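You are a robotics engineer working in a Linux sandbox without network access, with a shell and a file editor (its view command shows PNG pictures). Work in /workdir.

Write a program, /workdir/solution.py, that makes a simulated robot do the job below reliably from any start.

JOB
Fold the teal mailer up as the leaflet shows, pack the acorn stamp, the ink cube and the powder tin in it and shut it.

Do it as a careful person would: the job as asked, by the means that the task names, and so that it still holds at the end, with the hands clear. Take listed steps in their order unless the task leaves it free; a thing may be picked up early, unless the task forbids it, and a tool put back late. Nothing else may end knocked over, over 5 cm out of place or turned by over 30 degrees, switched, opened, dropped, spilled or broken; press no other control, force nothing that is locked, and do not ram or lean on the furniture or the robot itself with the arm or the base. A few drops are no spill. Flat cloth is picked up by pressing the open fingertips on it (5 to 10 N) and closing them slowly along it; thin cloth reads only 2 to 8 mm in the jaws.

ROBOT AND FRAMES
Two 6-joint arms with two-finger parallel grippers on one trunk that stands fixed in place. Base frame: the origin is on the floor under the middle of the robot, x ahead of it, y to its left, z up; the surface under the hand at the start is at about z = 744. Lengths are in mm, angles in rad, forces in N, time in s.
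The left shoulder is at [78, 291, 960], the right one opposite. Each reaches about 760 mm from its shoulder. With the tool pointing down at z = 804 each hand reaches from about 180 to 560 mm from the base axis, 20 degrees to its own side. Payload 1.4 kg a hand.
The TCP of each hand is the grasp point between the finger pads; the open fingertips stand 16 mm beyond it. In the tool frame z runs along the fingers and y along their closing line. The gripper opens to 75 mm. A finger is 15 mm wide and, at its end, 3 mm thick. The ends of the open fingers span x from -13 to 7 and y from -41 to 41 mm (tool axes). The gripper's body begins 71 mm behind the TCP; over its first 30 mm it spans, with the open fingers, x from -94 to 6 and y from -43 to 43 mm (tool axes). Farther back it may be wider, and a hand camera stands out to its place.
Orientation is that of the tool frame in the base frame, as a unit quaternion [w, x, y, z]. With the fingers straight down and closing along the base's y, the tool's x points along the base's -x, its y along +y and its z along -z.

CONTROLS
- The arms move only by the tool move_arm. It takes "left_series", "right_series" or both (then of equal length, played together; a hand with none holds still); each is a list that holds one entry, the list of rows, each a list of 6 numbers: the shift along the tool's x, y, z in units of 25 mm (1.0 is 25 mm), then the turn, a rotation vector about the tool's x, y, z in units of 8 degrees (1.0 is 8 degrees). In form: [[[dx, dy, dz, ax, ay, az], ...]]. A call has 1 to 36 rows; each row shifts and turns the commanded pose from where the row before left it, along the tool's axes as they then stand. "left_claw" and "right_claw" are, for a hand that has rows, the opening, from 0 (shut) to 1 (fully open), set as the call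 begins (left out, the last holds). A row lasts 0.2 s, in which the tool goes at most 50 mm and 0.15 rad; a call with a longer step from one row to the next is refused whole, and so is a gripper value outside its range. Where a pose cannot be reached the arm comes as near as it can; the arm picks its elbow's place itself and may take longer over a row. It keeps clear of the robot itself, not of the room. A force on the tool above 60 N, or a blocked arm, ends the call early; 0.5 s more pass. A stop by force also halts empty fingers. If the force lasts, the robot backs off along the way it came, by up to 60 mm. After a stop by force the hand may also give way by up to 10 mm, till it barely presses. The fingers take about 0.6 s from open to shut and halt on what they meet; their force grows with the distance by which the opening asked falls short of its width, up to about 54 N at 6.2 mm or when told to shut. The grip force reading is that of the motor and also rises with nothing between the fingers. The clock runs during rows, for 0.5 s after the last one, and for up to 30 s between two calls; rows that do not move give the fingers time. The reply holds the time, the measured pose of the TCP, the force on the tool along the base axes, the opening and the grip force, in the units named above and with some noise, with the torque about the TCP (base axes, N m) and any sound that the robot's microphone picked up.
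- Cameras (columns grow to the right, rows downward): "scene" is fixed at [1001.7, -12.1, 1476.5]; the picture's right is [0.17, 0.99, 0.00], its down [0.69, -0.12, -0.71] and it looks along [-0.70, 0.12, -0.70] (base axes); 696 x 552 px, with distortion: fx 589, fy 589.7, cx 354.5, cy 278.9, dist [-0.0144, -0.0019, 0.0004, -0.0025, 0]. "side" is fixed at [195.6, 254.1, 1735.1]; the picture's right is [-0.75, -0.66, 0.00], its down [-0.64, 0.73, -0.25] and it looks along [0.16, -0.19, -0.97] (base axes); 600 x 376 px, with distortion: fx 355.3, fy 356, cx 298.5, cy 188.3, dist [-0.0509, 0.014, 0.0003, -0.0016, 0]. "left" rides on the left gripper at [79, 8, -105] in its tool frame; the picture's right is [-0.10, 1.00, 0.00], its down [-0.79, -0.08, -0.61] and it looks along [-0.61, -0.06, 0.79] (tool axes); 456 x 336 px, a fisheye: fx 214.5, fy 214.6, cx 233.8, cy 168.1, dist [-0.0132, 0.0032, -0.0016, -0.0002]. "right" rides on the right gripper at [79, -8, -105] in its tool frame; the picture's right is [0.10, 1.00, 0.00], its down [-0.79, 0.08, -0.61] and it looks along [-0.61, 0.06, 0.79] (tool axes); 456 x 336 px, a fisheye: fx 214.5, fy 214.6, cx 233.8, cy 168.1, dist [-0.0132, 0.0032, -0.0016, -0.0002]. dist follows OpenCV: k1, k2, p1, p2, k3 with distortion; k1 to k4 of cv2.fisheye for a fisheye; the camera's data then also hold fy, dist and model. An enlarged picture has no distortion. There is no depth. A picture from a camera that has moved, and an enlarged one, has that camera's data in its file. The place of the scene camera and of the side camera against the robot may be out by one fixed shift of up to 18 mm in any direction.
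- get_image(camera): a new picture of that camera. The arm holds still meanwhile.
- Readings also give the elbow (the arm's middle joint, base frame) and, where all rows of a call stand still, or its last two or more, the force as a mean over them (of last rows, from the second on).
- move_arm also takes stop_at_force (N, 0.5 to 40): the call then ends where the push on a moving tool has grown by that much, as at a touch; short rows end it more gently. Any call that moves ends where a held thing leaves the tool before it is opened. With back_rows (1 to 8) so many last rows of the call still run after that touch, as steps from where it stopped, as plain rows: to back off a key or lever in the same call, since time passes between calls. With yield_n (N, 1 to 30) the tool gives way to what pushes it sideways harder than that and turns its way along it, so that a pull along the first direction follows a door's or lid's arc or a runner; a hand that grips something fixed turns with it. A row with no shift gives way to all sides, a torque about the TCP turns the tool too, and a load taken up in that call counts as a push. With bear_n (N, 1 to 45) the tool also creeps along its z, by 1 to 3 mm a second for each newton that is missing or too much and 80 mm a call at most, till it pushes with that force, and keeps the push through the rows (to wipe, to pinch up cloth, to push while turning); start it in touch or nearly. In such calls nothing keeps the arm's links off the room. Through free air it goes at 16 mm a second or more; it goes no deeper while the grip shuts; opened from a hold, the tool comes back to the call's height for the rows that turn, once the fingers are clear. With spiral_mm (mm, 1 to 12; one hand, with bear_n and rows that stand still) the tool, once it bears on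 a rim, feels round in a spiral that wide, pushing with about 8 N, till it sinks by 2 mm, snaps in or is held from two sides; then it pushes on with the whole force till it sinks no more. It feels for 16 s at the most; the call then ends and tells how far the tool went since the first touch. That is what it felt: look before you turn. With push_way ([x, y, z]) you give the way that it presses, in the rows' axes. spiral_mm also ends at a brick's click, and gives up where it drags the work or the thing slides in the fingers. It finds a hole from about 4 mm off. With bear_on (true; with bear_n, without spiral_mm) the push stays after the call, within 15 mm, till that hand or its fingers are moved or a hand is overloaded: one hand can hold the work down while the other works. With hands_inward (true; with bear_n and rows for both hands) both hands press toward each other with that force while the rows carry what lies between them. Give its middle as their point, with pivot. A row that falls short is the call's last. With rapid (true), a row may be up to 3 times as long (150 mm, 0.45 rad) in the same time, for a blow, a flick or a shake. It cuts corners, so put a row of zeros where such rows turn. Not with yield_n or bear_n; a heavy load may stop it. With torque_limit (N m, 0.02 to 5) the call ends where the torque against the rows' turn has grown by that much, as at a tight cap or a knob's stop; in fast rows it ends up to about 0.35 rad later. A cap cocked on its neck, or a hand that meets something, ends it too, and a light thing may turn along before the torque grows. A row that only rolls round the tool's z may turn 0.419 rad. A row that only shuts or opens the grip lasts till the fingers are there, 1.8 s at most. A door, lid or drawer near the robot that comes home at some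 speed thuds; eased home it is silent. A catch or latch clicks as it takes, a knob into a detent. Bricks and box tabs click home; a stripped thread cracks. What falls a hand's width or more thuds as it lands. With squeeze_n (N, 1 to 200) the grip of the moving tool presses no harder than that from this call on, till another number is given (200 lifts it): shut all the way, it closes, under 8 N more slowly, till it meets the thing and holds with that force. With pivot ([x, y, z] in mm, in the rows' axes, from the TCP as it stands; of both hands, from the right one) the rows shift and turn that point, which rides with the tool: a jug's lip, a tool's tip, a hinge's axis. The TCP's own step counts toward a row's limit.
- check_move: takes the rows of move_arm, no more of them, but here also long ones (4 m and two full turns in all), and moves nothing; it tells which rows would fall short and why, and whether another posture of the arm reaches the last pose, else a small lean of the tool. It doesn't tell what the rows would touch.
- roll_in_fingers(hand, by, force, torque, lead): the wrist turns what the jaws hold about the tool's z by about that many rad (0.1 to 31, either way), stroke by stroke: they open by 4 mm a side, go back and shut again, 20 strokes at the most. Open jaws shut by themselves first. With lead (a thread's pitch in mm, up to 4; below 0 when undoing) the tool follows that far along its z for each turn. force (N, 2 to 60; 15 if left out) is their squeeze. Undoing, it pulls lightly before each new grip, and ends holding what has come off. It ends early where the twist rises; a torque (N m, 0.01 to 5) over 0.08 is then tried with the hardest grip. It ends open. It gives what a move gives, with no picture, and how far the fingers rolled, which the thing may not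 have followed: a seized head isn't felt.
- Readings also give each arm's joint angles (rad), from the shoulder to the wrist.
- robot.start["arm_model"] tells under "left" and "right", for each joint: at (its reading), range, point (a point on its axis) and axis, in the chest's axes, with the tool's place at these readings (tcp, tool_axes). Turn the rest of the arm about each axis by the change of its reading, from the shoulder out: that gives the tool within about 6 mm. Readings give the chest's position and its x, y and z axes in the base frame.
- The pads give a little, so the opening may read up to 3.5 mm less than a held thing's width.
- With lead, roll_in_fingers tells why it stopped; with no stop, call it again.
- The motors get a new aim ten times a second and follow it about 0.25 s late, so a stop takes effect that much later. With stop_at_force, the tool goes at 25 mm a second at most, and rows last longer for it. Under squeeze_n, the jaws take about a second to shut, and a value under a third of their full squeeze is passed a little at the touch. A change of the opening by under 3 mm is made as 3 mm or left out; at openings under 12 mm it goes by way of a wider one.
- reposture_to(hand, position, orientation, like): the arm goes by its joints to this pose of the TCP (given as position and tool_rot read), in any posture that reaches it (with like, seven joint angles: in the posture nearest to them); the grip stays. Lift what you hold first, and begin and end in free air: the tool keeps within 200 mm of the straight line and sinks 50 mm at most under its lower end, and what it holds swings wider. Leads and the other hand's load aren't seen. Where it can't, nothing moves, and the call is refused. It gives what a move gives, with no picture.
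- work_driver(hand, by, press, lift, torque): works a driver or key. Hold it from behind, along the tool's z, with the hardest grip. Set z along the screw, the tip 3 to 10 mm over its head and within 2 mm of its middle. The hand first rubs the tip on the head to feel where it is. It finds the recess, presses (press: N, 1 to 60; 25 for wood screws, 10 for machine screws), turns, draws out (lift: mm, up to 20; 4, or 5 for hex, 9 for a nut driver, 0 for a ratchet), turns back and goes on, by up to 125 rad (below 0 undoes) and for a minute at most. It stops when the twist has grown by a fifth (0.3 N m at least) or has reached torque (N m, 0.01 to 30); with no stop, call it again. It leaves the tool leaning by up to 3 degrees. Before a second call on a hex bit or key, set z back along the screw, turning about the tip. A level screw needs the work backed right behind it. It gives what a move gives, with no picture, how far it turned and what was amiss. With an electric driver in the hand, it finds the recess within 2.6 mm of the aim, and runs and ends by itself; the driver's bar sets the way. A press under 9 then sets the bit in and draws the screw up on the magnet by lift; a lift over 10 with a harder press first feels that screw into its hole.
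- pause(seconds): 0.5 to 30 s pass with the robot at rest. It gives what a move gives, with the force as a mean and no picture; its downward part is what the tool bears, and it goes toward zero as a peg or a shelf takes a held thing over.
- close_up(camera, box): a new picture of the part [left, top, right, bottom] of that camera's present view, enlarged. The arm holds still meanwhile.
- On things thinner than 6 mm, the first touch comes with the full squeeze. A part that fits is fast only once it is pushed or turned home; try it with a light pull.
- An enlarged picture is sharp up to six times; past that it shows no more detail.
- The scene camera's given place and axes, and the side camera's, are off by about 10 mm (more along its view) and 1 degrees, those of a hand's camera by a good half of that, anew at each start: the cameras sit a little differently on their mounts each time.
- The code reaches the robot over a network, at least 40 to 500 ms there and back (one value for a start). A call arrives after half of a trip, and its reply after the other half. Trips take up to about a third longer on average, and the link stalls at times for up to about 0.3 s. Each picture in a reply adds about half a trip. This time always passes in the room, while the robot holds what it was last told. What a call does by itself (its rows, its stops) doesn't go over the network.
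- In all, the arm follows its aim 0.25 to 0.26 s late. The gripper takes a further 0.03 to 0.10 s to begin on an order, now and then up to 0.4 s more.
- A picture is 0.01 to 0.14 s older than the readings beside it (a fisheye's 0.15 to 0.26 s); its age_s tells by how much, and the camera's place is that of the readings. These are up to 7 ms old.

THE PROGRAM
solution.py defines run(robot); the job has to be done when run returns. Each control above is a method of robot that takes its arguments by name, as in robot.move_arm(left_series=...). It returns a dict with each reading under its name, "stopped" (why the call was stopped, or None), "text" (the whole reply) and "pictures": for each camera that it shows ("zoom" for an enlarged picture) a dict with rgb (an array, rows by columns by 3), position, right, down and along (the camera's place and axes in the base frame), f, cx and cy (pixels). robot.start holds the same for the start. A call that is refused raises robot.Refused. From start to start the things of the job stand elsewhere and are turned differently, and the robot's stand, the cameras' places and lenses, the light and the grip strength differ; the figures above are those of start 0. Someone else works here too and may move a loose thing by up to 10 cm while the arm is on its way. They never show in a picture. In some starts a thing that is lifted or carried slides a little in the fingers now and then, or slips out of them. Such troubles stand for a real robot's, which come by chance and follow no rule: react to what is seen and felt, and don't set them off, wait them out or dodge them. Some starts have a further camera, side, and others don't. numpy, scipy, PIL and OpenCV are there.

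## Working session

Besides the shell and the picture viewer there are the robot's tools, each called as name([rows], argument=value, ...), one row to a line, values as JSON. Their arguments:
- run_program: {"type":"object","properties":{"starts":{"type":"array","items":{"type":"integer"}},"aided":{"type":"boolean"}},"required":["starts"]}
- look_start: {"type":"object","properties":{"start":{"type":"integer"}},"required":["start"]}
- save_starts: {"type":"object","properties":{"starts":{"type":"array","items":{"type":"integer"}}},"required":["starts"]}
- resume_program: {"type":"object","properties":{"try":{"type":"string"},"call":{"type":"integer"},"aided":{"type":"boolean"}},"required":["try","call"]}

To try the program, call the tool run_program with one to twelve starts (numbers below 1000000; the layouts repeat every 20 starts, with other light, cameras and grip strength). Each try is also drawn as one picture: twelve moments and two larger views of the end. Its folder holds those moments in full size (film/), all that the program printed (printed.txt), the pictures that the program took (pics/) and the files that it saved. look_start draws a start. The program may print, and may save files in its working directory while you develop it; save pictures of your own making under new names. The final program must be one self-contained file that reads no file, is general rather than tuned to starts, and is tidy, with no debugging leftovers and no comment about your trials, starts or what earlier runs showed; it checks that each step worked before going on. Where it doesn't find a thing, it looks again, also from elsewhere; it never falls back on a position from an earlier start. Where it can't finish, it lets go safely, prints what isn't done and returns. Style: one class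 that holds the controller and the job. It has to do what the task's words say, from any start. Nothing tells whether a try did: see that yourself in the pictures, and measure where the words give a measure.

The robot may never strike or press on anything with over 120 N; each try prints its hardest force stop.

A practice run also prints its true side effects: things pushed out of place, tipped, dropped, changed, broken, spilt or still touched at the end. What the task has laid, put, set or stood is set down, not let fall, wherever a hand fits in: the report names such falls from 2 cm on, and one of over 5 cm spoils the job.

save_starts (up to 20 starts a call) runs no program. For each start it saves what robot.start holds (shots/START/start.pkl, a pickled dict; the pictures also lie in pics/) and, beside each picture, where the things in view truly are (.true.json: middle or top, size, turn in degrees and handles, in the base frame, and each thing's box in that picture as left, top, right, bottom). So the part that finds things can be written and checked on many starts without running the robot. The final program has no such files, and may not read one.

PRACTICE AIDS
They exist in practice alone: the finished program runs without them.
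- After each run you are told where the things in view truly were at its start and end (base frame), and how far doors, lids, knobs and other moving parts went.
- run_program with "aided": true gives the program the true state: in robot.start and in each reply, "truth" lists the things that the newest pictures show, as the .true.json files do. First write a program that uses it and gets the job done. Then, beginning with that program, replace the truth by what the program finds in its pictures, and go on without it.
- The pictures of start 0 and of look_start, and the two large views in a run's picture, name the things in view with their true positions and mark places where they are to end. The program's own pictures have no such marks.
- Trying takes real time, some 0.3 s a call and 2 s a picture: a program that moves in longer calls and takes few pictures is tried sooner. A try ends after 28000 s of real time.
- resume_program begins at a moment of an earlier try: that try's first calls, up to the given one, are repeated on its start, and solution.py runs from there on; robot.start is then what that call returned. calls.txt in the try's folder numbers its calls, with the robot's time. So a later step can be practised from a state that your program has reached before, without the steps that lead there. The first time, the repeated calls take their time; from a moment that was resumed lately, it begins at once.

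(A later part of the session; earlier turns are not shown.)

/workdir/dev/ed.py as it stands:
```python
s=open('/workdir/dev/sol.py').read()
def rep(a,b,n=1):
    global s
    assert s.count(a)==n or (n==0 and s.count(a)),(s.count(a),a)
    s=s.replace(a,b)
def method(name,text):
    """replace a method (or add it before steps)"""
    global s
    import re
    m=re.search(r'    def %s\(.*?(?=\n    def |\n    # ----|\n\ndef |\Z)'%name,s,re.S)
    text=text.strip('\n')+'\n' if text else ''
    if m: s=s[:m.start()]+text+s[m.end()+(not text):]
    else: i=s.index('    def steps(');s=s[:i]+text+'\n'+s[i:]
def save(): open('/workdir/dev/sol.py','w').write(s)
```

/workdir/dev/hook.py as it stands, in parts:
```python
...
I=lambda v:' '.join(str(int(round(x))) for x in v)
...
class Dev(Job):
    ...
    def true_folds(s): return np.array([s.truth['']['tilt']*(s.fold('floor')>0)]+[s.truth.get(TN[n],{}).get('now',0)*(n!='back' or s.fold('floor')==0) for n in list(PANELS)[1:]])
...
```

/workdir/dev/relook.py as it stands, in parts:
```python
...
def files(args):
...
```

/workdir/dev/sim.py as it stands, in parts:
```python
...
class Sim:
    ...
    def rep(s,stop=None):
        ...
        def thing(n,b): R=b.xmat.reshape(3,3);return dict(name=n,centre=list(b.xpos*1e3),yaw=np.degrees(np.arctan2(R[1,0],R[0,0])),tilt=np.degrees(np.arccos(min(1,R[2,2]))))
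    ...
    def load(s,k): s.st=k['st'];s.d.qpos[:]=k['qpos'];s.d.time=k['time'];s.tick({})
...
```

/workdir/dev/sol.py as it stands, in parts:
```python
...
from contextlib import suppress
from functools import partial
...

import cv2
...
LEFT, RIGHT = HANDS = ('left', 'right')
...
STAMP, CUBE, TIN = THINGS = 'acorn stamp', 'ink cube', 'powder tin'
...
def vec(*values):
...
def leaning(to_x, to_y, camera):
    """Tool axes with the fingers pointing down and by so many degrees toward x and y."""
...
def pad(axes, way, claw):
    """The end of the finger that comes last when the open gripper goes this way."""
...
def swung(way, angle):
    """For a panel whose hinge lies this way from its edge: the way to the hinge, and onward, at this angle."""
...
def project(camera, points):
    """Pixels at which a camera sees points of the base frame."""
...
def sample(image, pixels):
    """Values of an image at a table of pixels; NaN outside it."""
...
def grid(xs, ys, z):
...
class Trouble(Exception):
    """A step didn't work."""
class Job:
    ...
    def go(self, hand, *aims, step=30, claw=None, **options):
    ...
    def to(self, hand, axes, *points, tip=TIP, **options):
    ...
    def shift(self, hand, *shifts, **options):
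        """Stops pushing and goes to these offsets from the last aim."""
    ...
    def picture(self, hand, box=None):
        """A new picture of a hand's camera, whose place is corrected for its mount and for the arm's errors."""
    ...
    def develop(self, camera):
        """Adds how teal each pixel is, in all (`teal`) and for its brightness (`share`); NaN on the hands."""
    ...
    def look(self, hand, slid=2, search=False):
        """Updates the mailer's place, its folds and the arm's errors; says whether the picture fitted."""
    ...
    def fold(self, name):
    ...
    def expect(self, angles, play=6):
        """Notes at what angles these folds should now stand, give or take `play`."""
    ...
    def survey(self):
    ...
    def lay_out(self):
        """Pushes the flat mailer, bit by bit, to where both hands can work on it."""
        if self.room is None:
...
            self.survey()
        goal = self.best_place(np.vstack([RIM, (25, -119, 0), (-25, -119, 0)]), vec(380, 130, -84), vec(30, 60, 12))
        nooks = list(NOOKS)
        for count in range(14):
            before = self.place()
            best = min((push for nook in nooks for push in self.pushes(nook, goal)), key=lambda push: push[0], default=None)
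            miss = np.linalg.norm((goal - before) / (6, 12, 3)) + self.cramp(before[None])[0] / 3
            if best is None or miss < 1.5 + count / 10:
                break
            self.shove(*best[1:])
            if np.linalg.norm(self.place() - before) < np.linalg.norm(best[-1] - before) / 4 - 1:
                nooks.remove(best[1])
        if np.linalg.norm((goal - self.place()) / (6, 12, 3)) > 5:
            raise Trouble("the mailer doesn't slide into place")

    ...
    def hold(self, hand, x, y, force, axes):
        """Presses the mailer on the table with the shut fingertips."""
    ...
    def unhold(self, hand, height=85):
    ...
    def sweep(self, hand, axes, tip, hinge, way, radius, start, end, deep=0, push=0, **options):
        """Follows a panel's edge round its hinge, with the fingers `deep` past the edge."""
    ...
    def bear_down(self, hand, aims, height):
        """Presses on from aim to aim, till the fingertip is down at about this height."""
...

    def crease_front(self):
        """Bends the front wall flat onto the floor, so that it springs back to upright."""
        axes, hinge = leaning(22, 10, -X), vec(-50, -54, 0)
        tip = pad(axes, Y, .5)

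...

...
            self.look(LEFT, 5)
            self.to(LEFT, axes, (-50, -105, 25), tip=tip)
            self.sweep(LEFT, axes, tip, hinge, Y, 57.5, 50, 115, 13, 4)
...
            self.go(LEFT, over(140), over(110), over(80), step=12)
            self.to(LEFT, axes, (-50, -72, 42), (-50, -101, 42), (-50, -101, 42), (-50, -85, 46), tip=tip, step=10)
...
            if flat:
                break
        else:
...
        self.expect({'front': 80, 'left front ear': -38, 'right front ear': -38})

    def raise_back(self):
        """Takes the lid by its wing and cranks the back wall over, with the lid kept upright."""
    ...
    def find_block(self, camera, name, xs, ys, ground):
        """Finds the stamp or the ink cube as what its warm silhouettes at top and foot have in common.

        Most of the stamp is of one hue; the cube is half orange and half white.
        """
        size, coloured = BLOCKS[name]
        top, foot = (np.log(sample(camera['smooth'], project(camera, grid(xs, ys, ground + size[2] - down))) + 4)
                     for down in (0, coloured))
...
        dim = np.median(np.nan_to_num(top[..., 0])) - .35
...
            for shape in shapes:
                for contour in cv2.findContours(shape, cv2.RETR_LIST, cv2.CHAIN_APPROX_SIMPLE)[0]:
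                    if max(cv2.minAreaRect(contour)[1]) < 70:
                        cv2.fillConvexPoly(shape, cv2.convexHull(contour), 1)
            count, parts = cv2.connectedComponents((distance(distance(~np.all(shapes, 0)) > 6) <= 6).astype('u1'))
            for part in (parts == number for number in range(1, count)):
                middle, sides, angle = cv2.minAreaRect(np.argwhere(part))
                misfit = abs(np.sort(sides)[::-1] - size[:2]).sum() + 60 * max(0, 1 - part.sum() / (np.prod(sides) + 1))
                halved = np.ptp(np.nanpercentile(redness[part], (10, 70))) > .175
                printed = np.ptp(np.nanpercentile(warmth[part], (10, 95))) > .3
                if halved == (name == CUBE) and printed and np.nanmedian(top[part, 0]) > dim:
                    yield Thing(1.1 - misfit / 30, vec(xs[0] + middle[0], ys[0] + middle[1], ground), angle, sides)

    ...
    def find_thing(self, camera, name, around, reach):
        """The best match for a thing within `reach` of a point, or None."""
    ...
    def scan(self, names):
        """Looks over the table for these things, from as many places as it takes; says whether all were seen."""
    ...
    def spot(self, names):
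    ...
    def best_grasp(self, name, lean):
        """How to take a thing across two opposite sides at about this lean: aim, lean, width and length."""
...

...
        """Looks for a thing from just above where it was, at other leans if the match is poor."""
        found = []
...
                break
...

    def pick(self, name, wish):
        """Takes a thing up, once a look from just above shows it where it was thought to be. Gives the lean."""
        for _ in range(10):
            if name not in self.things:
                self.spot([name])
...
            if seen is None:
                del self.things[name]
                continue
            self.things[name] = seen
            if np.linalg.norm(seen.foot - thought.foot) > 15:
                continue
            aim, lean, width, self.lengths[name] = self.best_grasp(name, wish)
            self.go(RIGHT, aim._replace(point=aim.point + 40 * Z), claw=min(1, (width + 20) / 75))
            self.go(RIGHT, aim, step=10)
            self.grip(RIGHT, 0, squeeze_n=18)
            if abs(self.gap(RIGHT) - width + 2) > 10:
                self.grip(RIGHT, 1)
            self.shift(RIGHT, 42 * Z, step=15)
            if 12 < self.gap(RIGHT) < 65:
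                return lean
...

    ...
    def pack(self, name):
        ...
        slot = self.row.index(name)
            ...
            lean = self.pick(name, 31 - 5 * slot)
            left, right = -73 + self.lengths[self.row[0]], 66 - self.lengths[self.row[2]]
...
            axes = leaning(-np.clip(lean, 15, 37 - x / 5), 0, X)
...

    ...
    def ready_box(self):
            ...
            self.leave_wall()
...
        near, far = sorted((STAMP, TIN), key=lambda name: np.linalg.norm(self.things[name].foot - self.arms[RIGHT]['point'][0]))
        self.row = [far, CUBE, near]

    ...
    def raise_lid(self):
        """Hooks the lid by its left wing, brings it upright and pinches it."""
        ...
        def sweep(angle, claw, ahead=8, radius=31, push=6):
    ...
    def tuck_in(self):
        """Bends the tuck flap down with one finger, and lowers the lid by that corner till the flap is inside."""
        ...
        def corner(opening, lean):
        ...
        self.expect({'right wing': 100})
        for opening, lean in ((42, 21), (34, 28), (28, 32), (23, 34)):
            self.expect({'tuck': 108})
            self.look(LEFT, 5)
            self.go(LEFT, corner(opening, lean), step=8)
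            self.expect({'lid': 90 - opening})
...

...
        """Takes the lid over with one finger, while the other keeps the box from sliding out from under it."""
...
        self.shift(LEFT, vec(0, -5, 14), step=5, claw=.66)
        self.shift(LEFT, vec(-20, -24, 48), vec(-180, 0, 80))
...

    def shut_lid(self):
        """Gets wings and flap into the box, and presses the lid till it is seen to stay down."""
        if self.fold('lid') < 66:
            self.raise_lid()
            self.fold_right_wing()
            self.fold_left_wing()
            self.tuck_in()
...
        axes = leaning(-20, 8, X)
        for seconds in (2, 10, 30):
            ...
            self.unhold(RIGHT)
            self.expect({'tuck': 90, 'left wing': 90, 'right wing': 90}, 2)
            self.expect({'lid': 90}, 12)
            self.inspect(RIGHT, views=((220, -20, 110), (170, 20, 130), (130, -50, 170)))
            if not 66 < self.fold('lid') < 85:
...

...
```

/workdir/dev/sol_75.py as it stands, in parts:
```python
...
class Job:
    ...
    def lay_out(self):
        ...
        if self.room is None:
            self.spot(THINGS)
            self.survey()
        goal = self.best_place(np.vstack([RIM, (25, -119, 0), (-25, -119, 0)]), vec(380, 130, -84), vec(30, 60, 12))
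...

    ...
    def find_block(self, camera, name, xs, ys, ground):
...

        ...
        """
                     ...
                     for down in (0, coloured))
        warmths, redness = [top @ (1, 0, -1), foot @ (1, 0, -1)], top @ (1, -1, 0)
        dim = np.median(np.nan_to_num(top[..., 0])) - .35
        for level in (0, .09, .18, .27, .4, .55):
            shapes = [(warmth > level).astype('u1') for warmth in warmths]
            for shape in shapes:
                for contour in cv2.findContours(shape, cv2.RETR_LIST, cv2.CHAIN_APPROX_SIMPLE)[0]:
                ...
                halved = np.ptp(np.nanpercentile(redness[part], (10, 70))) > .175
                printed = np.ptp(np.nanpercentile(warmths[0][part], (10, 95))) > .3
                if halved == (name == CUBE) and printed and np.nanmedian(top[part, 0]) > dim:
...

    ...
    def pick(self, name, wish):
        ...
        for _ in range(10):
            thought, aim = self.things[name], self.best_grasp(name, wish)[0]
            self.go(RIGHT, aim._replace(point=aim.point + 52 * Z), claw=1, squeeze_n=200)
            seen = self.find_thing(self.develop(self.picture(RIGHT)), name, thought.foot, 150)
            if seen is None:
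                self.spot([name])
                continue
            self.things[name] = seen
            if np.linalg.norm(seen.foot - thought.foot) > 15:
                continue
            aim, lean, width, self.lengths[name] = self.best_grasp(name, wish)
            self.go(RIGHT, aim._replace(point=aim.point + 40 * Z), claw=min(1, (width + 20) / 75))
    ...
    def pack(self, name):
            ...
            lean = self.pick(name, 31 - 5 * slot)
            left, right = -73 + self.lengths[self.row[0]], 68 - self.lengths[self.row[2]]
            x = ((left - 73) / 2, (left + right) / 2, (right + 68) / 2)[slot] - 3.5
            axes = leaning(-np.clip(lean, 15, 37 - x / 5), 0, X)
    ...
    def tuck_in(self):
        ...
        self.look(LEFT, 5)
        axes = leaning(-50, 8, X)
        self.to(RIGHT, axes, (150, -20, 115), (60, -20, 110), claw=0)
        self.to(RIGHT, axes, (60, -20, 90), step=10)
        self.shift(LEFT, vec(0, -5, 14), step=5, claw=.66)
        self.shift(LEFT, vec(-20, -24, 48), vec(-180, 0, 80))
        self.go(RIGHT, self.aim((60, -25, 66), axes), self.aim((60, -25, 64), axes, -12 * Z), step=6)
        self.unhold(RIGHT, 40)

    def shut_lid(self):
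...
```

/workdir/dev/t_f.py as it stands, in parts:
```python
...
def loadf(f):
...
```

```bash
cd /workdir/dev && diff -q sol.py sol_75.py; python - <<'E'
from ed import *
rep("""        axes = leaning(-50, 8, X)
        self.to(RIGHT, axes, (150, -20, 115), (60, -20, 110), claw=0)
        self.to(RIGHT, axes, (60, -20, 90), step=10)
        self.shift(LEFT, vec(0, -5, 14), step=5, claw=.66)
        self.shift(LEFT, vec(-20, -24, 48), vec(-180, 0, 80))
        self.go(RIGHT, self.aim((60, -25, 66), axes), self.aim((60, -25, 64), axes, -12 * Z), step=6)
        self.unhold(RIGHT, 40)
""","""
    def lower_lid(self):
        \"\"\"Takes the lid over with one finger, while the other keeps the box from sliding out from under it.\"\"\"
        axes = leaning(-62, 30, X)
        tip = pad(axes, -Y, 1)
        self.to(RIGHT, axes, (170, -5, 110), (80, -3, 98), tip=tip, claw=1)
        self.to(RIGHT, axes, (62, 4, 79), tip=tip, step=10)
        self.shift(LEFT, vec(0, -5, 14), step=5, claw=.66)
        self.shift(LEFT, vec(-20, -24, 48), vec(-180, 0, 80))
        self.go(RIGHT, self.aim((62, 2, 66), axes, tip=tip), self.aim((62, 2, 64), axes, -7 * Z, tip), step=6)
        self.to(RIGHT, axes, (62, 2, 68), (80, -3, 100), (140, -5, 130), tip=tip, step=15)
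""")
rep("""            self.tuck_in()
""","""            self.tuck_in()
            self.lower_lid()
""")
method('crease_front','''
    def crease_front(self):
        """Bends the front wall flat onto the floor, so that it springs back to upright."""
        axes, hinge = leaning(22, 10, -X), vec(-50, -54, 0)
        tip = pad(axes, Y, .5)

        def over(angle, press=0, push=0):
            return self.aim(hinge + 3 * Z - 51 * swung(Y, angle)[0], axes, push * Y - press * Z, tip)

        self.hold(RIGHT, 42, 28, vec(0, -3, -38), leaning(-45, 10, X))
        self.to(LEFT, axes, (-150, -90, 110), tip=tip, claw=.5)
        for push in (4.5, 6.5, 8.5):
            self.to(LEFT, axes, (-50, -105, 75), tip=tip)
            self.look(LEFT, 5)
            self.to(LEFT, axes, (-50, -105, 25), tip=tip)
            self.sweep(LEFT, axes, tip, hinge, Y, 57.5, 50, 115, 13, 4)
            self.go(LEFT, over(122, 2, push), over(134, 4, push), step=6)
            self.bear_down(LEFT, [over(*values, push) for values in np.linspace((140, 8), (168, 36), 9)], 13)
            flat = self.tip(LEFT)[1] > -22
            self.go(LEFT, over(140), over(110), over(80), step=12)
            self.to(LEFT, axes, (-50, -72, 42), (-50, -101, 42), (-50, -101, 42), (-50, -85, 46), tip=tip, step=10)
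            self.to(LEFT, axes, (-50, -85, 100), tip=tip)
            if flat:
                break
        else:
            raise Trouble("the front wall doesn't go down")
        self.to(LEFT, axes, (-170, -50, 110), tip=tip)
        self.expect({'front': 80, 'left front ear': -38, 'right front ear': -38})
''')
rep("""        for level in (0, .09, .18, .27, .4, .55):
            shapes = [(warmth > level).astype('u1') for warmth in warmths]
""","""        for level, orange in product((0, .09, .18, .27, .4, .55), (np.inf, .55, .3) if name == STAMP else (np.inf,)):
            shapes = [((layer @ (1, 0, -1) > level) & (layer @ (1, -1, 0) < orange)).astype('u1') for layer in (top, foot)]
""")
rep("""        warmths, redness = [top @ (1, 0, -1), foot @ (1, 0, -1)], top @ (1, -1, 0)""","""        warmth, redness = top @ (1, 0, -1), top @ (1, -1, 0)""")
rep("warmths[0][part]","warmth[part]")
rep("from functools import partial\n","from functools import partial\nfrom itertools import product\n")
rep("""            thought, aim = self.things[name], self.best_grasp(name, wish)[0]
            self.go(RIGHT, aim._replace(point=aim.point + 52 * Z), claw=1, squeeze_n=200)
            seen = self.find_thing(self.develop(self.picture(RIGHT)), name, thought.foot, 150)
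            if seen is None:
                self.spot([name])
                continue
            self.things[name] = seen
            if np.linalg.norm(seen.foot - thought.foot) > 15:
                continue
""","""            if name not in self.things:
                self.spot([name])
            thought, seen = self.things[name], self.hover(name, wish)
            if seen is None:
                del self.things[name]
                continue
            self.things[name] = seen
            if np.linalg.norm(seen.foot - thought.foot) > 15:
                continue
""")
rep("""    def pick(self, name, wish):""","""    def hover(self, name, wish):
        \"\"\"Looks for a thing from just above where it was, at other leans if the match is poor.\"\"\"
        found = []
        for lean, height in ((wish, 52), (10, 70), (-10, 90)):
            aim = self.best_grasp(name, lean)[0]
            self.go(RIGHT, aim._replace(point=aim.point + height * Z), claw=1, squeeze_n=200)
            found += filter(None, [self.find_thing(self.develop(self.picture(RIGHT)), name, self.things[name].foot, 150)])
            if found and found[-1].match > .55:
                break
        return max(found, key=lambda thing: thing.match, default=None)

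    def pick(self, name, wish):""")
rep("""68 - self.lengths[self.row[2]]
            x = ((left - 73) / 2, (left + right) / 2, (right + 68) / 2)[slot] - 3.5""","""66 - self.lengths[self.row[2]]
            x = ((left - 73) / 2, (left + right) / 2, (right + 66) / 2)[slot] - 5""")
rep("""            self.spot(THINGS)
            self.survey()""","""            self.scan(THINGS)
            self.survey()""")
rep("""        self.spot(THINGS)
        near, far""","""        if not self.scan(THINGS):
            self.spot((STAMP, TIN))
        near, far""")
save()
E
sed -i 's/friction="{1 if i==0 else .7}"/friction="{os.environ.get("MUF",1 if i==0 else .7)}"/' sim.py
(time python t_sh.py n) 2>&1 | tail -8
```

```text
acorn stamp 210 missed 6 pct 74 80 86
ink cube 201 missed 31 pct 0 25 78
powder tin 192 missed 0 pct 71 90 96
71 128 s

real	2m17.551s
user	2m11.669s
sys	0m11.601s
```

```bash
cd /workdir && cp -r runs/0_sim /tmp/0_sim_keep; ls /tmp/*.pkl runs/0_sim | head -30 | tr '\n' ' '; MU=.2 MUF=.25 dev/s -f 18 | tail -24;  MU=.2 MUF=.25 dev/s -f 4 -t 4 | tail -22
```

```text
/tmp/cases.pkl /tmp/res.pkl  runs/0_sim: k_251,174,-63_0.pkl k_251,174,-63_1.pkl k_273,65,-84_0.pkl k_273,65,-84_1.pkl k_280,188,-61_0.pkl k_280,188,-61_1.pkl k_280,188,-61_2.pkl k_283,190,-61_0.pkl k_283,190,-61_1.pkl k_283,190,-61_2.pkl k_290,110,-84_0.pkl k_290,110,-84_1.pkl k_290,190,-64_0.pkl k_290,190,-64_1.pkl k_290,190,-64_2.pkl k_290,190,-64_3.pkl k_290,190,-64_4.pkl k_290,200,-56_0.pkl k_290,200,-56_1.pkl k_290,200,-56_2.pkl k_290,200,-56_3.pkl k_290,200,-56_4.pkl k_290,200,-60_0.pkl k_290,200,-60_1.pkl k_290,200,-60_2.pkl k_295,200,-62_0.pkl  1421 R 99 53 107 e -1 -4 1 F 3 6 -1 g60 L -74 41 118 e -6 -13 -6 F -1 0 18 g4 | rlw=10 X=275 yaw=-89
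 1421 R 85 53 111 e -3 1 5 F 4 4 1 g60 L -75 37 117 e -7 -17 -7 F -1 0 18 g4 | l=-3 X=271 Y=131 {Rfin+/rlw:2}
 1421 R 73 57 113 e -3 4 7 F 3 2 2 g60 L -75 36 117 e -7 -18 -7 F -1 1 18 g4 | rlw=13 X=269 {Rpad+/l:1}
 1421 R 60 74 114 e -2 13 8 F 3 1 2 g60 L -76 33 117 e -8 -21 -7 F -1 1 18 g4 | l=-5 rlw=9 X=267 Y=129 yaw=-87
 1421 R 54 84 113 e 0 18 7 F 2 -1 1 g45 L -76 32 117 e -8 -22 -7 F 0 2 18 g5 | rlw=2 Y=127 yaw=-85
 1424 R 58 60 106 e 1 4 0 F 0 3 -1 g22 | rlw=6
 1424 R 58 55 105 e 1 1 -1 F 0 2 -1 g0 | rlw=2
TROUBLE 329 the wing isn't clamped on the lid
 1521 R 57 55 106 e 0 1 0 F 0 0 0 g10 | rlw=4 {Rfin+/rlw:0}
 1521 L -77 30 115 e -1 -1 -1 F 0 1 -1 g15 | l=-22 X=247 Y=117 yaw=-82 {Lfin-/tf:1}
 1523 L -96 37 182 e 0 1 0 F 2 0 -1 g15 | bw=82 l=-28 X=245 Y=114 {Lpad-/tf:1}
 1365 R 92 -45 100 e -1 0 0 F 3 1 0 g38 | rlw=2
 1367 GIVE 1 26 | 
 1368 R 93 -11 30 e 1 1 2 F 0 0 1 g11 GIVE 1 26 | X=243 {Rpad-/row:13 Rfin-/row:14 Rpad+/riw:13 Rfin+/riw:13}
 1393 R 96 -7 24 e 4 5 -4 F 0 -3 20 g11 GIVE 2 34 | l=-30 Y=112 Z=739 yaw=-77 Ax=43 Pz=12 {floor/riwtab:1 Rfin-/rlw:0 !PLATE}
 1394 L -130 -21 151 e 0 -1 1 F -3 3 0 g15 GIVE 1 16 |  {!PLATE}
 1401 L -200 21 130 e 0 1 0 F 4 0 0 g60 GIVE 1 14 | X=246 {!PLATE}
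 1402 L -103 139 107 e -1 -1 0 F -2 2 0 g60 | l=-32 Y=110 {floor/riwtab:1}
 1403 L -112 78 128 e -10 24 0 F -6 11 -1 g60 | bw=80 l=-24 llw=16 rlw=0 X=232 Y=97 yaw=-66 {Lpad-/llw:8 Rfin+/l:7 Rfin+/rlw:2}
 1404 L -70 46 126 e -2 -8 -2 F -3 -1 1 g60 | l=-28 llw=40 X=248 Y=102 Z=737 yaw=-76 Pz=10
 863 L -69 45 123 e -1 -9 -1 F 1 -1 1 g0 | Py=5
TROUBLE 348 the lid isn't between the fingers
FAILED 18 shut the lid ["18:the wing isn't clamped on the ", "18:the wing isn't clamped on the ", "18:the lid isn't between the fing"]
real 71
 903 L -52 -10 36 e -2 5 0 F 1 -7 6 g38 | fw=128
 903 L -53 -9 32 e -3 4 -1 F 1 -6 7 g38 | fw=132
 903 L -54 -10 28 e -4 1 -3 F 1 -6 8 g38 | fw=135
 903 L -56 -12 24 e -6 -3 -5 F 1 -7 10 g38 | fw=138 {floor/lfe:1 floor/rfe:1 lfe/low:1 rfe/row:1}
 903 L -58 -17 19 e -8 -9 -7 F 1 -7 11 g38 | 
 903 L -65 -31 9 e -15 -24 -14 F 1 -6 3 g38 | fw=89 X=408 yaw=-102 {Lfin-/fw:1}
 980 L -50 -63 53 e 0 -1 0 F -1 3 -1 g38 | fw=71 l=-30
 981 L -49 -84 46 e 1 1 0 F 1 -3 1 g38 | fw=58 {Lpad+/fw:1}
 976 L -50 -37 42 e 0 -1 1 F 1 -6 4 g38 | fw=115 {Lpad-/fw:5}
 977 L -52 24 49 e -2 42 10 F 1 -2 1 g38 | fw=60
 903 L -54 24 42 e -4 39 7 F 1 -2 1 g38 | 
 903 L -55 23 37 e -5 36 4 F 0 -1 1 g38 | 
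 903 L -57 21 32 e -7 32 1 F 0 -1 1 g38 | 
 903 L -58 19 26 e -8 29 -2 F 0 -1 1 g38 | 
 903 L -60 17 21 e -10 25 -5 F 0 -1 1 g38 | 
 903 L -62 14 15 e -12 21 -7 F 0 -1 1 g38 | 
 903 L -63 11 10 e -13 17 -10 F 0 -1 1 g38 | 
 981 L -50 -82 47 e 0 3 1 F 1 -2 1 g38 | fw=53 {Lpad-/fw:2}
 982 L -50 -84 99 e 0 1 -1 F 0 1 -2 g38 | fw=59
   fw=59 bw=79 l=-30 lbe=-12 rbe=-12 X=409 Y=136 Z=737 yaw=-102
OK to 4 call 100 clock 172.9 
real 5
```

```bash
cd /workdir && for r in 075_start93 075_start83 075_start104 075_start95; do echo $r; sed -n "/^== 4 /,/^== 5 /p" runs/$r/out.txt | sed -n '5p;7p;9,12p' | cut -c1-120; done; grep -h '^ 987#' runs/075*/out.txt | awk 'NR%3==0' | cut -c1-100
```

```text
075_start93
 970#166 R 52 16 -11 e 10 -12 -17 F 0 0 32 g0 | 
 972 look37 L 0.87  d 2 0 0 0 tip 0 -2 0
 974#170 L -49 -33 43 e 1 3 2 F -1 -4 3 g37 | fw=114
 975#171 L -50 -17 40 e 0 1 1 F -1 -4 5 g37 | fw=123 X=386 Y=163 yaw=-87
 902#172 L -53 -20 34 e -3 -5 -2 F -1 -3 4 g37 | fw=125
 902#173 L -56 -24 29 e -6 -11 -5 F 1 -3 4 g37 | 
075_start83
 970#134 R 51 16 -10 e 9 -12 -17 F -2 4 33 g0 | 
 972 look38 L 0.91  d 1 1 0 0 tip 1 -1 0
 974#138 L -49 -34 42 e 1 3 1 F -1 -5 2 g38 | fw=116
 975#139 L -50 -19 40 e 0 0 1 F 0 -3 4 g38 | fw=126 X=385 yaw=-84
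 902#140 L -51 -13 35 e -1 2 -1 F 1 -3 5 g38 | rfe=-2 fw=135 lfe=-2
 902#141 L -51 -11 32 e -1 2 -1 F 1 -1 9 g38 | rfe=-8 fw=139 lfe=-8
075_start104
 970#203 R 51 15 -12 e 9 -13 -18 F -1 0 27 g0 | 
 972 look38 L 0.93  d 1 -1 0 0 tip -1 -1 0
 974#207 L -50 -36 42 e 0 0 1 F -1 -5 3 g38 | fw=114
 975#208 L -51 -19 39 e -1 0 0 F 1 -4 4 g38 | fw=125 X=363 yaw=-81
 902#209 L -52 -17 34 e -2 -2 -2 F 1 -3 5 g38 | fw=133
 902#210 L -53 -15 30 e -3 -2 -3 F 2 -3 8 g38 | fw=136 rfe=-4 lfe=-4
075_start95
 970#159 R 54 21 -12 e 12 -7 -18 F 2 -2 33 g0 | 
 972 look38 L 0.85  d 1 0 0 0 tip 0 -1 0
 974#163 L -49 -34 43 e 1 3 2 F 0 -5 3 g38 | fw=116
 975#164 L -49 -22 38 e 1 -4 -2 F 1 -5 4 g38 | fw=130
 902#165 L -50 -18 34 e 0 -3 -2 F 4 -2 7 g38 | rfe=-4 fw=137 lfe=-4
 902#166 L -50 -17 31 e 0 -4 -2 F 0 -2 11 g38 | rfe=-11 fw=140 lfe=-11
 987#181 R 35 -38 -12 e 10 -9 -18 F -1 -2 25 g0 | fw=49 X=354
 987#126 R 35 -37 -10 e 10 -8 -16 F 2 -2 28 g0 | fw=50 X=388
 987#112 R 35 -38 -9 e 10 -9 -15 F -2 -1 26 g0 | fw=50 X=380
 987#127 R 37 -38 -9 e 12 -9 -15 F -1 -1 28 g0 | fw=49 X=375
 987#109 R 35 -37 -8 e 10 -8 -14 F -4 -1 26 g0 | fw=49 X=358 Y=102
 987#143 R 37 -36 -9 e 12 -7 -15 F -3 1 24 g0 | fw=49 X=379
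 987#137 R 38 -35 -11 e 13 -6 -17 F -1 -1 27 g0 | fw=50 X=364
```

View /workdir/v/a.png

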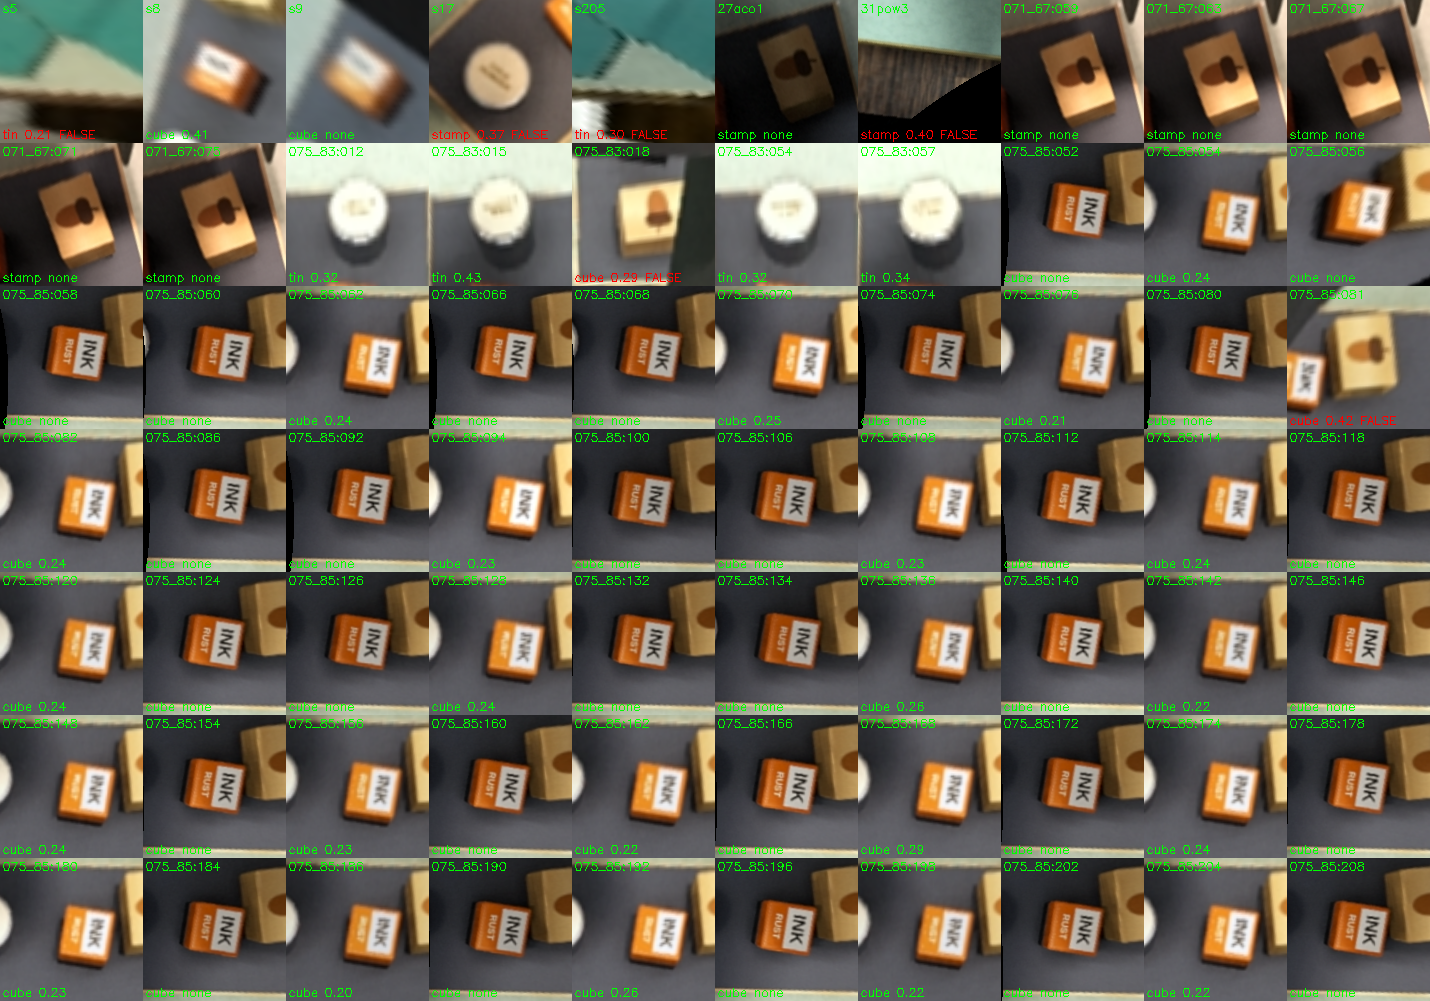

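```bash
cd /workdir/dev && rm ../runs/075_start85/find{07[0-9],08[2-9],09[0-9],1[0-9][0-9],2[0-9][0-9]}.pkl; python - <<'E'
from ed import *
method('crease_front','''
    def crease_front(self):
        """Bends the front wall flat onto the floor, so that it springs back to upright."""
        axes, x = leaning(38, 10, -X), -24
        hinge, tip = vec(x, -54, 0), pad(axes, Y, .5)
        to = partial(self.to, LEFT, axes, tip=tip, claw=.5)

        def over(angle, press=0, push=0):
            return self.aim(hinge + 4 * Z - 51 * swung(Y, angle)[0], axes, push * Y - press * Z, tip)

        self.hold(RIGHT, 36, 30, vec(0, -3, -42), leaning(-48, 10, X))
        to((-150, -90, 110))
        for _ in range(3):
            to((x, -105, 75))
            self.look(LEFT, 5)
            to((x, -105, 25))
            self.sweep(LEFT, axes, tip, hinge, Y, 57.5, 50, 115, 11, 4)
            self.go(LEFT, over(122, 2, 3.5), over(132, 3, 3.5), step=6)
            self.expect({'front': 127})
            self.look(LEFT, 6)
            self.bear_down(LEFT, [over(*values, 3.5) for values in np.linspace((138, 6), (168, 36), 10)], 14)
            flat = -22 < self.tip(LEFT)[1] < 6 and self.load(LEFT) > 8
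            self.go(LEFT, over(140), over(110), over(80), step=12)
            to((x, -72, 42), (x, -101, 42), (x, -101, 42), (x, -85, 46), step=10)
            to((x, -85, 100))
            if flat:
                break
            self.expect({'front': 62})
        else:
            raise Trouble("the front wall doesn't go down")
        to((-170, -50, 110))
        self.expect({'front': 80, 'left front ear': -38, 'right front ear': -38})
''')
save()
E
cd ..; cp /tmp/0_sim_keep/k_* runs/0_sim/; for m in "MU=.2 MUF=.35" "MU=.45"; do env $m W=130 dev/s -f 4 -t 4 | tail -22; done
cd dev; python - <<'E'
from t_f import *
j,c,n,a=loadf('/workdir/runs/071_start67/find059.pkl');print(j.table_hue,n,a)
p=vec(*j.truth[STAMP]['centre']);G=np.log(sample(c['smooth'],project(c,grid(p[0]+np.arange(-48,49,12),p[1]+np.arange(-48,49,12),p[2]+10)))+4)
print((G@(1,0,-1)*100).round());print((G[...,0]*10).round())
E
```

```text
== 4 crease the front wall, from call 55
 971 R 37 28 6 e 1 -2 -1 F 1 2 35 g2 GIVE 0 6 |  {Rpad-/floor:24 Rpad+/floor:10}
 977 L -23 -44 42 e 1 -8 0 F 1 -8 5 g38 | fw=107 {Lpad-/fw:7}
 978 L -25 -34 40 e -1 -14 -2 F 0 -8 6 g38 | fw=120
 903 L -24 -29 36 e 0 -13 -2 F 2 -8 6 g38 | fw=130
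 903 L -24 -26 33 e 0 -12 -3 F 2 -6 7 g38 | fw=136
 903 L -25 -24 30 e -1 -11 -3 F 3 -6 9 g38 | fw=141 {floor/lfe:3 floor/rfe:3 lfe/low:2 rfe/row:2}
 903 L -26 -23 27 e -2 -12 -4 F 3 -6 12 g38 | fw=146 lfe=-3 rfe=-3 {floor/lfe:11 floor/rfe:11}
 903 L -26 -21 24 e -2 -12 -4 F 3 -6 15 g38 | fw=150 bw=80 lfe=-7 rfe=-7
 903 L -26 -19 21 e -2 -12 -5 F 4 -5 17 g38 | fw=155 lfe=-15 rfe=-15
 903 L -27 -18 17 e -3 -12 -6 F 5 -4 16 g38 | fw=162 lfe=-27 rfe=-27
 983 L -24 -64 54 e 0 -1 0 F -1 3 -1 g38 | fw=83 lfe=-11 rfe=-11
 984 L -24 -84 46 e 0 1 0 F 2 -3 1 g38 | fw=78 {Lpad+/fw:0}
   fw=78 bw=80 l=-29 lfe=-11 lbe=-13 rfe=-11 rbe=-13 X=380 Y=132 Z=737 yaw=-85
OK to 4 call 75 clock 143.0 
real 3
== 4 crease the front wall, from call 55
 971 R 37 28 6 e 1 -2 -1 F 0 2 35 g2 GIVE 0 6 |  {Rpad-/floor:24 Rpad+/floor:11}
 977 L -24 -40 43 e 0 -4 1 F 0 -8 6 g38 | fw=112 {Lpad-/fw:7}
 978 L -24 -33 40 e 0 -13 -2 F 1 -8 5 g38 | fw=122
 903 L -24 -28 36 e 0 -11 -2 F 2 -7 6 g38 | fw=131
 903 L -24 -25 34 e 0 -10 -2 F 3 -6 7 g38 | fw=137 {floor/lfe:0 floor/rfe:0}
 903 L -24 -22 31 e 0 -10 -3 F 3 -6 9 g38 | fw=142 {floor/lfe:4 floor/rfe:4 lfe/low:2 rfe/row:2}
 903 L -24 -20 28 e 0 -9 -3 F 4 -5 11 g38 | fw=146 lfe=-3 rfe=-3 {floor/lfe:12 floor/rfe:12}
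 903 L -24 -19 25 e 0 -9 -3 F 4 -5 15 g38 | fw=151 bw=80 lfe=-8 rfe=-8
 903 L -24 -17 22 e 0 -9 -4 F 5 -4 16 g38 | fw=155 lfe=-15 rfe=-15
 903 L -24 -15 18 e 0 -9 -5 F 6 -3 15 g38 | fw=161 lfe=-26 rfe=-26
 983 L -24 -64 54 e 0 -1 0 F -1 3 -1 g38 | fw=83 lfe=-10 rfe=-10
 984 L -24 -84 46 e 0 1 0 F 1 -3 1 g38 | fw=78 {Lpad+/fw:0}
   fw=78 bw=80 l=-29 lfe=-10 lbe=-13 rfe=-10 rbe=-13 X=379 Y=131 Z=737 yaw=-84
OK to 4 call 75 clock 143.0 
real 2
{'left': array([1. , 1. , 0.9], dtype=float32), 'right': array([1. , 0.9, 0.8], dtype=float32)} acorn stamp (array([ 301. , -219. ,  741.7]), 150)
[[-11. -11. -10.  -9.  -6.  -8.  -9.  14.  99.]
 [-11. -10.   3.  72.  66.  -8.  -4.  10.  92.]
 [ -9.   3.  29.  28.  61.  -5.  -3.   8. 146.]
 [ 27.  -8.  53.  47.  92.  12.  -4.  -8. 148.]
 [ 16.   8.  87.  99. 118.  66.  -7.  -9.  nan]
 [  4.  -3.  41.  74.  66.  69.  -9.  -8.  -9.]
 [  3.  -2. -11.  40.  -3.  -7.   2.  25.  21.]
 [ nan  37.  -6.  22.  20.  13.   9.   8.   8.]
 [ nan  nan   5.   4.   5.   6.   7.   8.   8.]]
[[49. 49. 47. 45. 37. 37. 35. 24. 40.]
 [49. 48. 44. 46. 41. 35. 32. 25. 50.]
 [49. 48. 55. 56. 54. 32. 33. 27. 45.]
 [54. 42. 55. 55. 50. 31. 34. 33. 44.]
 [51. 34. 49. 39. 46. 48. 35. 35. nan]
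 [52. 37. 39. 49. 50. 48. 35. 36. 35.]
 [53. 39. 40. 46. 37. 37. 37. 41. 45.]
 [nan 47. 41. 47. 48. 45. 45. 45. 45.]
 [nan nan 50. 51. 50. 47. 46. 46. 46.]]
```

```bash
cd /workdir && sed -i 's/flat = -22 < self.tip/flat = -26 < self.tip/' dev/sol.py; cp /tmp/0_sim_keep/k_* runs/0_sim/; MU=.2 W=190 dev/s -f 18 | tail -20; grep -n "def lower_lid" dev/sol.py
```

```text
 1466 R 56 21 94 e -1 -3 -2 F 0 -2 6 g4 | l=43
 1469 L -25 -37 120 e 0 1 1 F 1 -2 8 g75 | bw=87 tf=86 X=359 {Lpad-/tf:8}
 1473 L -25 -12 109 e 0 -4 0 F 0 2 7 g60 | tf=96 X=363 {Lpad+/l:0}
 1473 L -25 -9 109 e 0 -4 0 F 0 2 6 g53 | tf=104 {Lpad+/l:8}
 1473 L -25 -6 109 e 0 -2 0 F 0 2 6 g45 | bw=89 l=41 tf=112
 1474 R 61 29 93 e 4 5 -3 F 3 1 -2 g4 | Y=139
 1475 R 61 24 87 e 4 0 -9 F 2 0 -2 g23 | bw=92 l=39 rlw=136 X=367 Y=144
 1476 R 134 25 96 e -1 1 0 F -2 0 -2 g22 | tf=110 rlw=89 Y=138
 1482 L -26 -16 97 e -1 -3 -2 F 0 2 4 g46 | l=49 X=374
 1482 L -26 -21 87 e -1 -3 -2 F -1 1 5 g46 | l=57 X=380 yaw=-84
 1482 L -25 -23 80 e 0 -1 0 F -2 0 7 g46 | l=62 tf=108 X=387 Y=140
 1482 L -25 -24 73 e 0 0 1 F -2 -1 7 g46 | l=67 tf=106 X=394
 1491 R 62 4 82 e 0 0 3 F 4 -2 4 g75 | Y=144 {Rpad-/l:3 Rpad+/fw:2}
 1492 L -25 -37 86 e 0 0 0 F -1 2 -2 g50 | l=69 tf=97 X=396 {fw/tf:2 Lpad-/fw:1}
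 1494 R 62 1 62 e 0 -1 -2 F 0 0 7 g75 | l=90 tf=89 X=398 {floor/tf:1}
 1508 R 4 -45 57 e 4 -3 -4 F 0 0 13 g2 | Y=141 {Rpad-/l:8 Rpad+/l:5 floor/tf:5}
   fw=81 bw=91 l=90 tf=89 llw=87 lfe=90 lbe=90 low=90 lwt=82 liw=98 rlw=89 rfe=90 rbe=90 row=90 rwt=82 riw=98 X=397 Y=142 Z=737 yaw=-85 Ax=40 Az=12 Ix=-7 Iz=11 Px=-54 Pz=10
 1529 R 429 -136 197 e -1 1 0 F -2 2 0 g10 | l=88
OK to 18 call 338 clock 578.2 
real 32
1486:    def lower_lid(self):
```

```bash
cd /workdir/dev && cat > t_fin.py <<'E'
from relook import *
for f in files(sys.argv[1:]):
    out=[]
    for lid,lp,tuck,tp in ((90,12,90,2),(75,20,80,15)):
        j,raw,(name,_,a,k)=load(f);tf=j.true_folds()
        for rep in range(2):
            j.shares=[];j.expect({'lid':lid},lp);j.expect({'tuck':tuck},tp);ok=Job.look(j,name,*a,**k)
            out.append(f'{max(j.shares):.2f} l={j.fold("lid"):.0f} t={j.fold("tuck"):.0f}')
    print(f[14:26],I(tf[[3,4]]),*out,sep=' | ')
E
python t_fin.py 075_start104:76 075_start95:82 075_start83:87,88 075_start90:63 075_start82:80 073_start81:72 073_start88:64 073_start89:76
```

```text
075_start104 | 51 54 | 0.68 l=54 t=90 | 0.69 l=54 t=90 | 0.68 l=54 t=80 | 0.69 l=54 t=80
075_start95/ | 50 59 | 0.59 l=88 t=90 | 0.76 l=54 t=90 | 0.78 l=53 t=80 | 0.78 l=53 t=80
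075_start83/ | 46 66 | 0.47 l=90 t=90 | 0.47 l=90 t=90 | 0.62 l=49 t=80 | 0.63 l=49 t=80
075_start83/ | 46 66 | 0.62 l=50 t=90 | 0.69 l=50 t=90 | 0.74 l=48 t=80 | 0.72 l=48 t=80
075_start90/ | 92 88 | 0.83 l=93 t=90 | 0.84 l=93 t=90 | 0.74 l=91 t=86 | 0.74 l=91 t=86
075_start82/ | 91 88 | 0.81 l=95 t=90 | 0.80 l=100 t=90 | 0.83 l=92 t=84 | 0.84 l=92 t=84
073_start81/ | 91 88 | 0.74 l=97 t=90 | 0.74 l=97 t=90 | 0.79 l=93 t=80 | 0.82 l=93 t=84
073_start88/ | 92 88 | 0.84 l=92 t=90 | 0.83 l=93 t=90 | 0.86 l=92 t=84 | 0.85 l=93 t=84
073_start89/ | 91 88 | 0.79 l=93 t=90 | 0.79 l=93 t=90 | 0.83 l=93 t=84 | 0.82 l=93 t=83
```

```bash
cd /workdir/dev && python - <<'E'
from ed import *
rep("""            self.expect({'tuck': 90, 'left wing': 90, 'right wing': 90}, 2)
            self.expect({'lid': 90}, 12)
""","""            self.expect({'left wing': 90, 'right wing': 95}, 2)
            self.expect({'lid': 75, 'tuck': 80}, 18)
""")
rep("""        if self.fold('lid') < 66:
            self.raise_lid()""","""        if 25 < self.fold('lid') < 66:
            raise Trouble('the lid has sprung half open')
        if self.fold('lid') < 66:
            self.raise_lid()""")
rep("""        for opening, lean in ((42, 21), (34, 28), (28, 32), (23, 34)):""","""        for opening, lean, claw in ((42, 21, .6), (34, 28, .6), (28, 32, .555), (23, 34, .555)):""")
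rep("self.go(LEFT, corner(opening, lean), step=8)","self.go(LEFT, corner(opening, lean), claw=claw, step=8)")
save()
E
sed -i 's/(75,20,80,15)/(75,18,80,18)/; s/(90,12,90,2),//; s/18)):/18),):/; s/range(2)/range(1)/' t_fin.py; python t_fin.py 075_start104:76 075_start95:82 075_start83:87,88 075_start90:63 075_start82:80 073_start81:72 073_start88:64 073_start89:76
cd ..; for r in 104 95 83 85 93; do echo $r $(grep '^== \(4\|15\|18\) ' runs/075_start$r/out.txt | sed 's/ [a-z].*call//'); done
```

```text
075_start104 | 51 54 | 0.69 l=54 t=80
075_start95/ | 50 59 | 0.78 l=53 t=80
075_start83/ | 46 66 | 0.63 l=49 t=80
075_start83/ | 46 66 | 0.72 l=48 t=80
075_start90/ | 92 88 | 0.74 l=91 t=86
075_start82/ | 91 88 | 0.83 l=92 t=84
073_start81/ | 91 88 | 0.84 l=93 t=85
073_start88/ | 92 88 | 0.86 l=93 t=84
073_start89/ | 91 88 | 0.82 l=93 t=84
104 == 4 199 == 15 394 == 18 445
95 == 4 155 == 15 352 == 18 403
83 == 4 130 == 15 323 == 18 374
85 == 4 145 == 15 329
93 == 4 162
```

resume_program(try="075_start95", call=403, aided=true)

```text
start 95: the program ran to its end; ended at 830 s after 87 calls; force stops 0; side effects: none; picture: runs/076_start95/film.png
truly, at the start (base frame, mm): teal mailer middle [312.0, 124.0, 735.0], turned -78.0 degrees; acorn stamp middle [291.0, -231.0, 752.0], turned 81.0 degrees; teal mailer inside top [316.0, 125.0, 737.0], turned -78.0 degrees; ink cube middle [362.0, -245.0, 751.0], turned 67.0 degrees; powder tin middle [430.0, -270.0, 751.0], turned 85.0 degrees; teal mailer right front ear middle [257.0, -6.0, 735.0], turned to -0.0 degrees (shut 90.0, open 0.0); teal mailer right outer wall middle [338.0, 2.0, 735.0], turned to -0.0 degrees (shut 90.0, open 0.0); teal mailer front wall middle [231.0, 107.0, 735.0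], turned to 0.0 degrees (shut 90.0, open 0.0); teal mailer right wall top middle [345.0, -29.0, 735.0], turned to 0.0 degrees (shut 90.0, open 0.0); teal mailer right inner wall middle [352.0, -60.0, 735.0], turned to 0.0 degrees (shut 90.0, open 0.0); teal mailer right back ear middle [416.0, 28.0, 735.0], turned to 0.0 degrees (shut 90.0, open 0.0); teal mailer back wall middle [393.0, 142.0, 735.0], turned to -0.0 degrees (shut 90.0, open 0.0); stamp set parts board middle [361.0, -249.0, 738.0], turned 75.0 degrees; teal mailer left front ear middle [208.0, 221.0, 735.0], turned to -0.0 degrees (shut 90.0, open 0.0); teal mailer left outer wall middle [286.0, 247.0, 735.0], turned to -0.0 degrees (shut 90.0, open 0.0); teal mailer right lid wing middle [496.0, 56.0, 735.0], turned to 0.0 degrees (shut 90.0, open 0.0)
truly, at the end (base frame, mm): teal mailer middle [382.0, 122.0, 735.0], turned -98.0 degrees; acorn stamp middle [372.0, 81.0, 747.0], turned 79.0 degrees; teal mailer inside top [386.0, 121.0, 737.0], turned -98.0 degrees; ink cube middle [378.0, 125.0, 746.0], turned 170.0 degrees; powder tin middle [385.0, 171.0, 746.0], turned 162.0 degrees; stamp set parts board middle [363.0, -247.0, 738.0], turned 76.0 degrees; teal mailer left wall top middle [395.0, 214.0, 793.0], turned to 88.9 degrees (shut 90.0, open 0.0); teal mailer left front ear middle [365.0, 218.0, 763.0], turned to 89.5 degrees (shut 90.0, open 0.0); teal mailer left outer wall middle [396.0, 217.0, 765.0], turned to 89.5 degrees (shut 90.0, open 0.0); teal mailer left lid wing middle [395.0, 206.0, 770.0], turned to 88.2 degrees (shut 90.0, open 0.0); teal mailer left inner wall middle [395.0, 210.0, 765.0], turned to 91.1 degrees (shut 90.0, open 0.0); teal mailer left back ear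 middle [425.0, 210.0, 763.0], turned to 89.5 degrees (shut 90.0, open 0.0); teal mailer front wall middle [329.0, 129.0, 764.0], turned to 89.3 degrees (shut 90.0, open 0.0); teal mailer tuck flap middle [332.0, 129.0, 763.0], turned to 88.1 degrees (shut 90.0, open 0.0); teal mailer lid middle [383.0, 122.0, 791.0], turned to 91.5 degrees (shut 90.0, open 0.0); teal mailer right wall top middle [370.0, 30.0, 794.0], turned to 86.1 degrees (shut 90.0, open 0.0)
truly, parts that move: teal mailer right front ear turns from 90 (shut) to 0 (open) degrees: -0 at the start, -75.9 to 168.5 on the way, 89.5 at the end; teal mailer right outer wall turns from 90 (shut) to 0 (open) degrees: -0 at the start, -0 to 90.3 on the way, 89.5 at the end; teal mailer front wall turns from 90 (shut) to 0 (open) degrees: 0 at the start, 0 to 160.6 on the way, 89.3 at the end; teal mailer right wall top turns from 90 (shut) to 0 (open) degrees: 0 at the start, 0 to 119.9 on the way, 86.1 at the end; teal mailer right inner wall turns from 90 (shut) to 0 (open) degrees: 0 at the start, 0 to 107.6 on the way, 93.2 at the end; teal mailer right back ear turns from 90 (shut) to 0 (open) degrees: 0 at the start, -78 to 166.5 on the way, 89.5 at the end; teal mailer back wall turns from 90 (shut) to 0 (open) degrees: -0 at the start, -0.1 to 161 on the way, 91 at the end; teal mailer left front ear turns from 90 (shut) to 0 (open) degrees: -0 at the start, -75.9 to 170.7 on the way, 89.5 at the end
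 1531#490 R 430 -27 197 e -3 1 -2 F 0 -3 -1 g10 | 
OK to 18 call 490 clock 830.3
```

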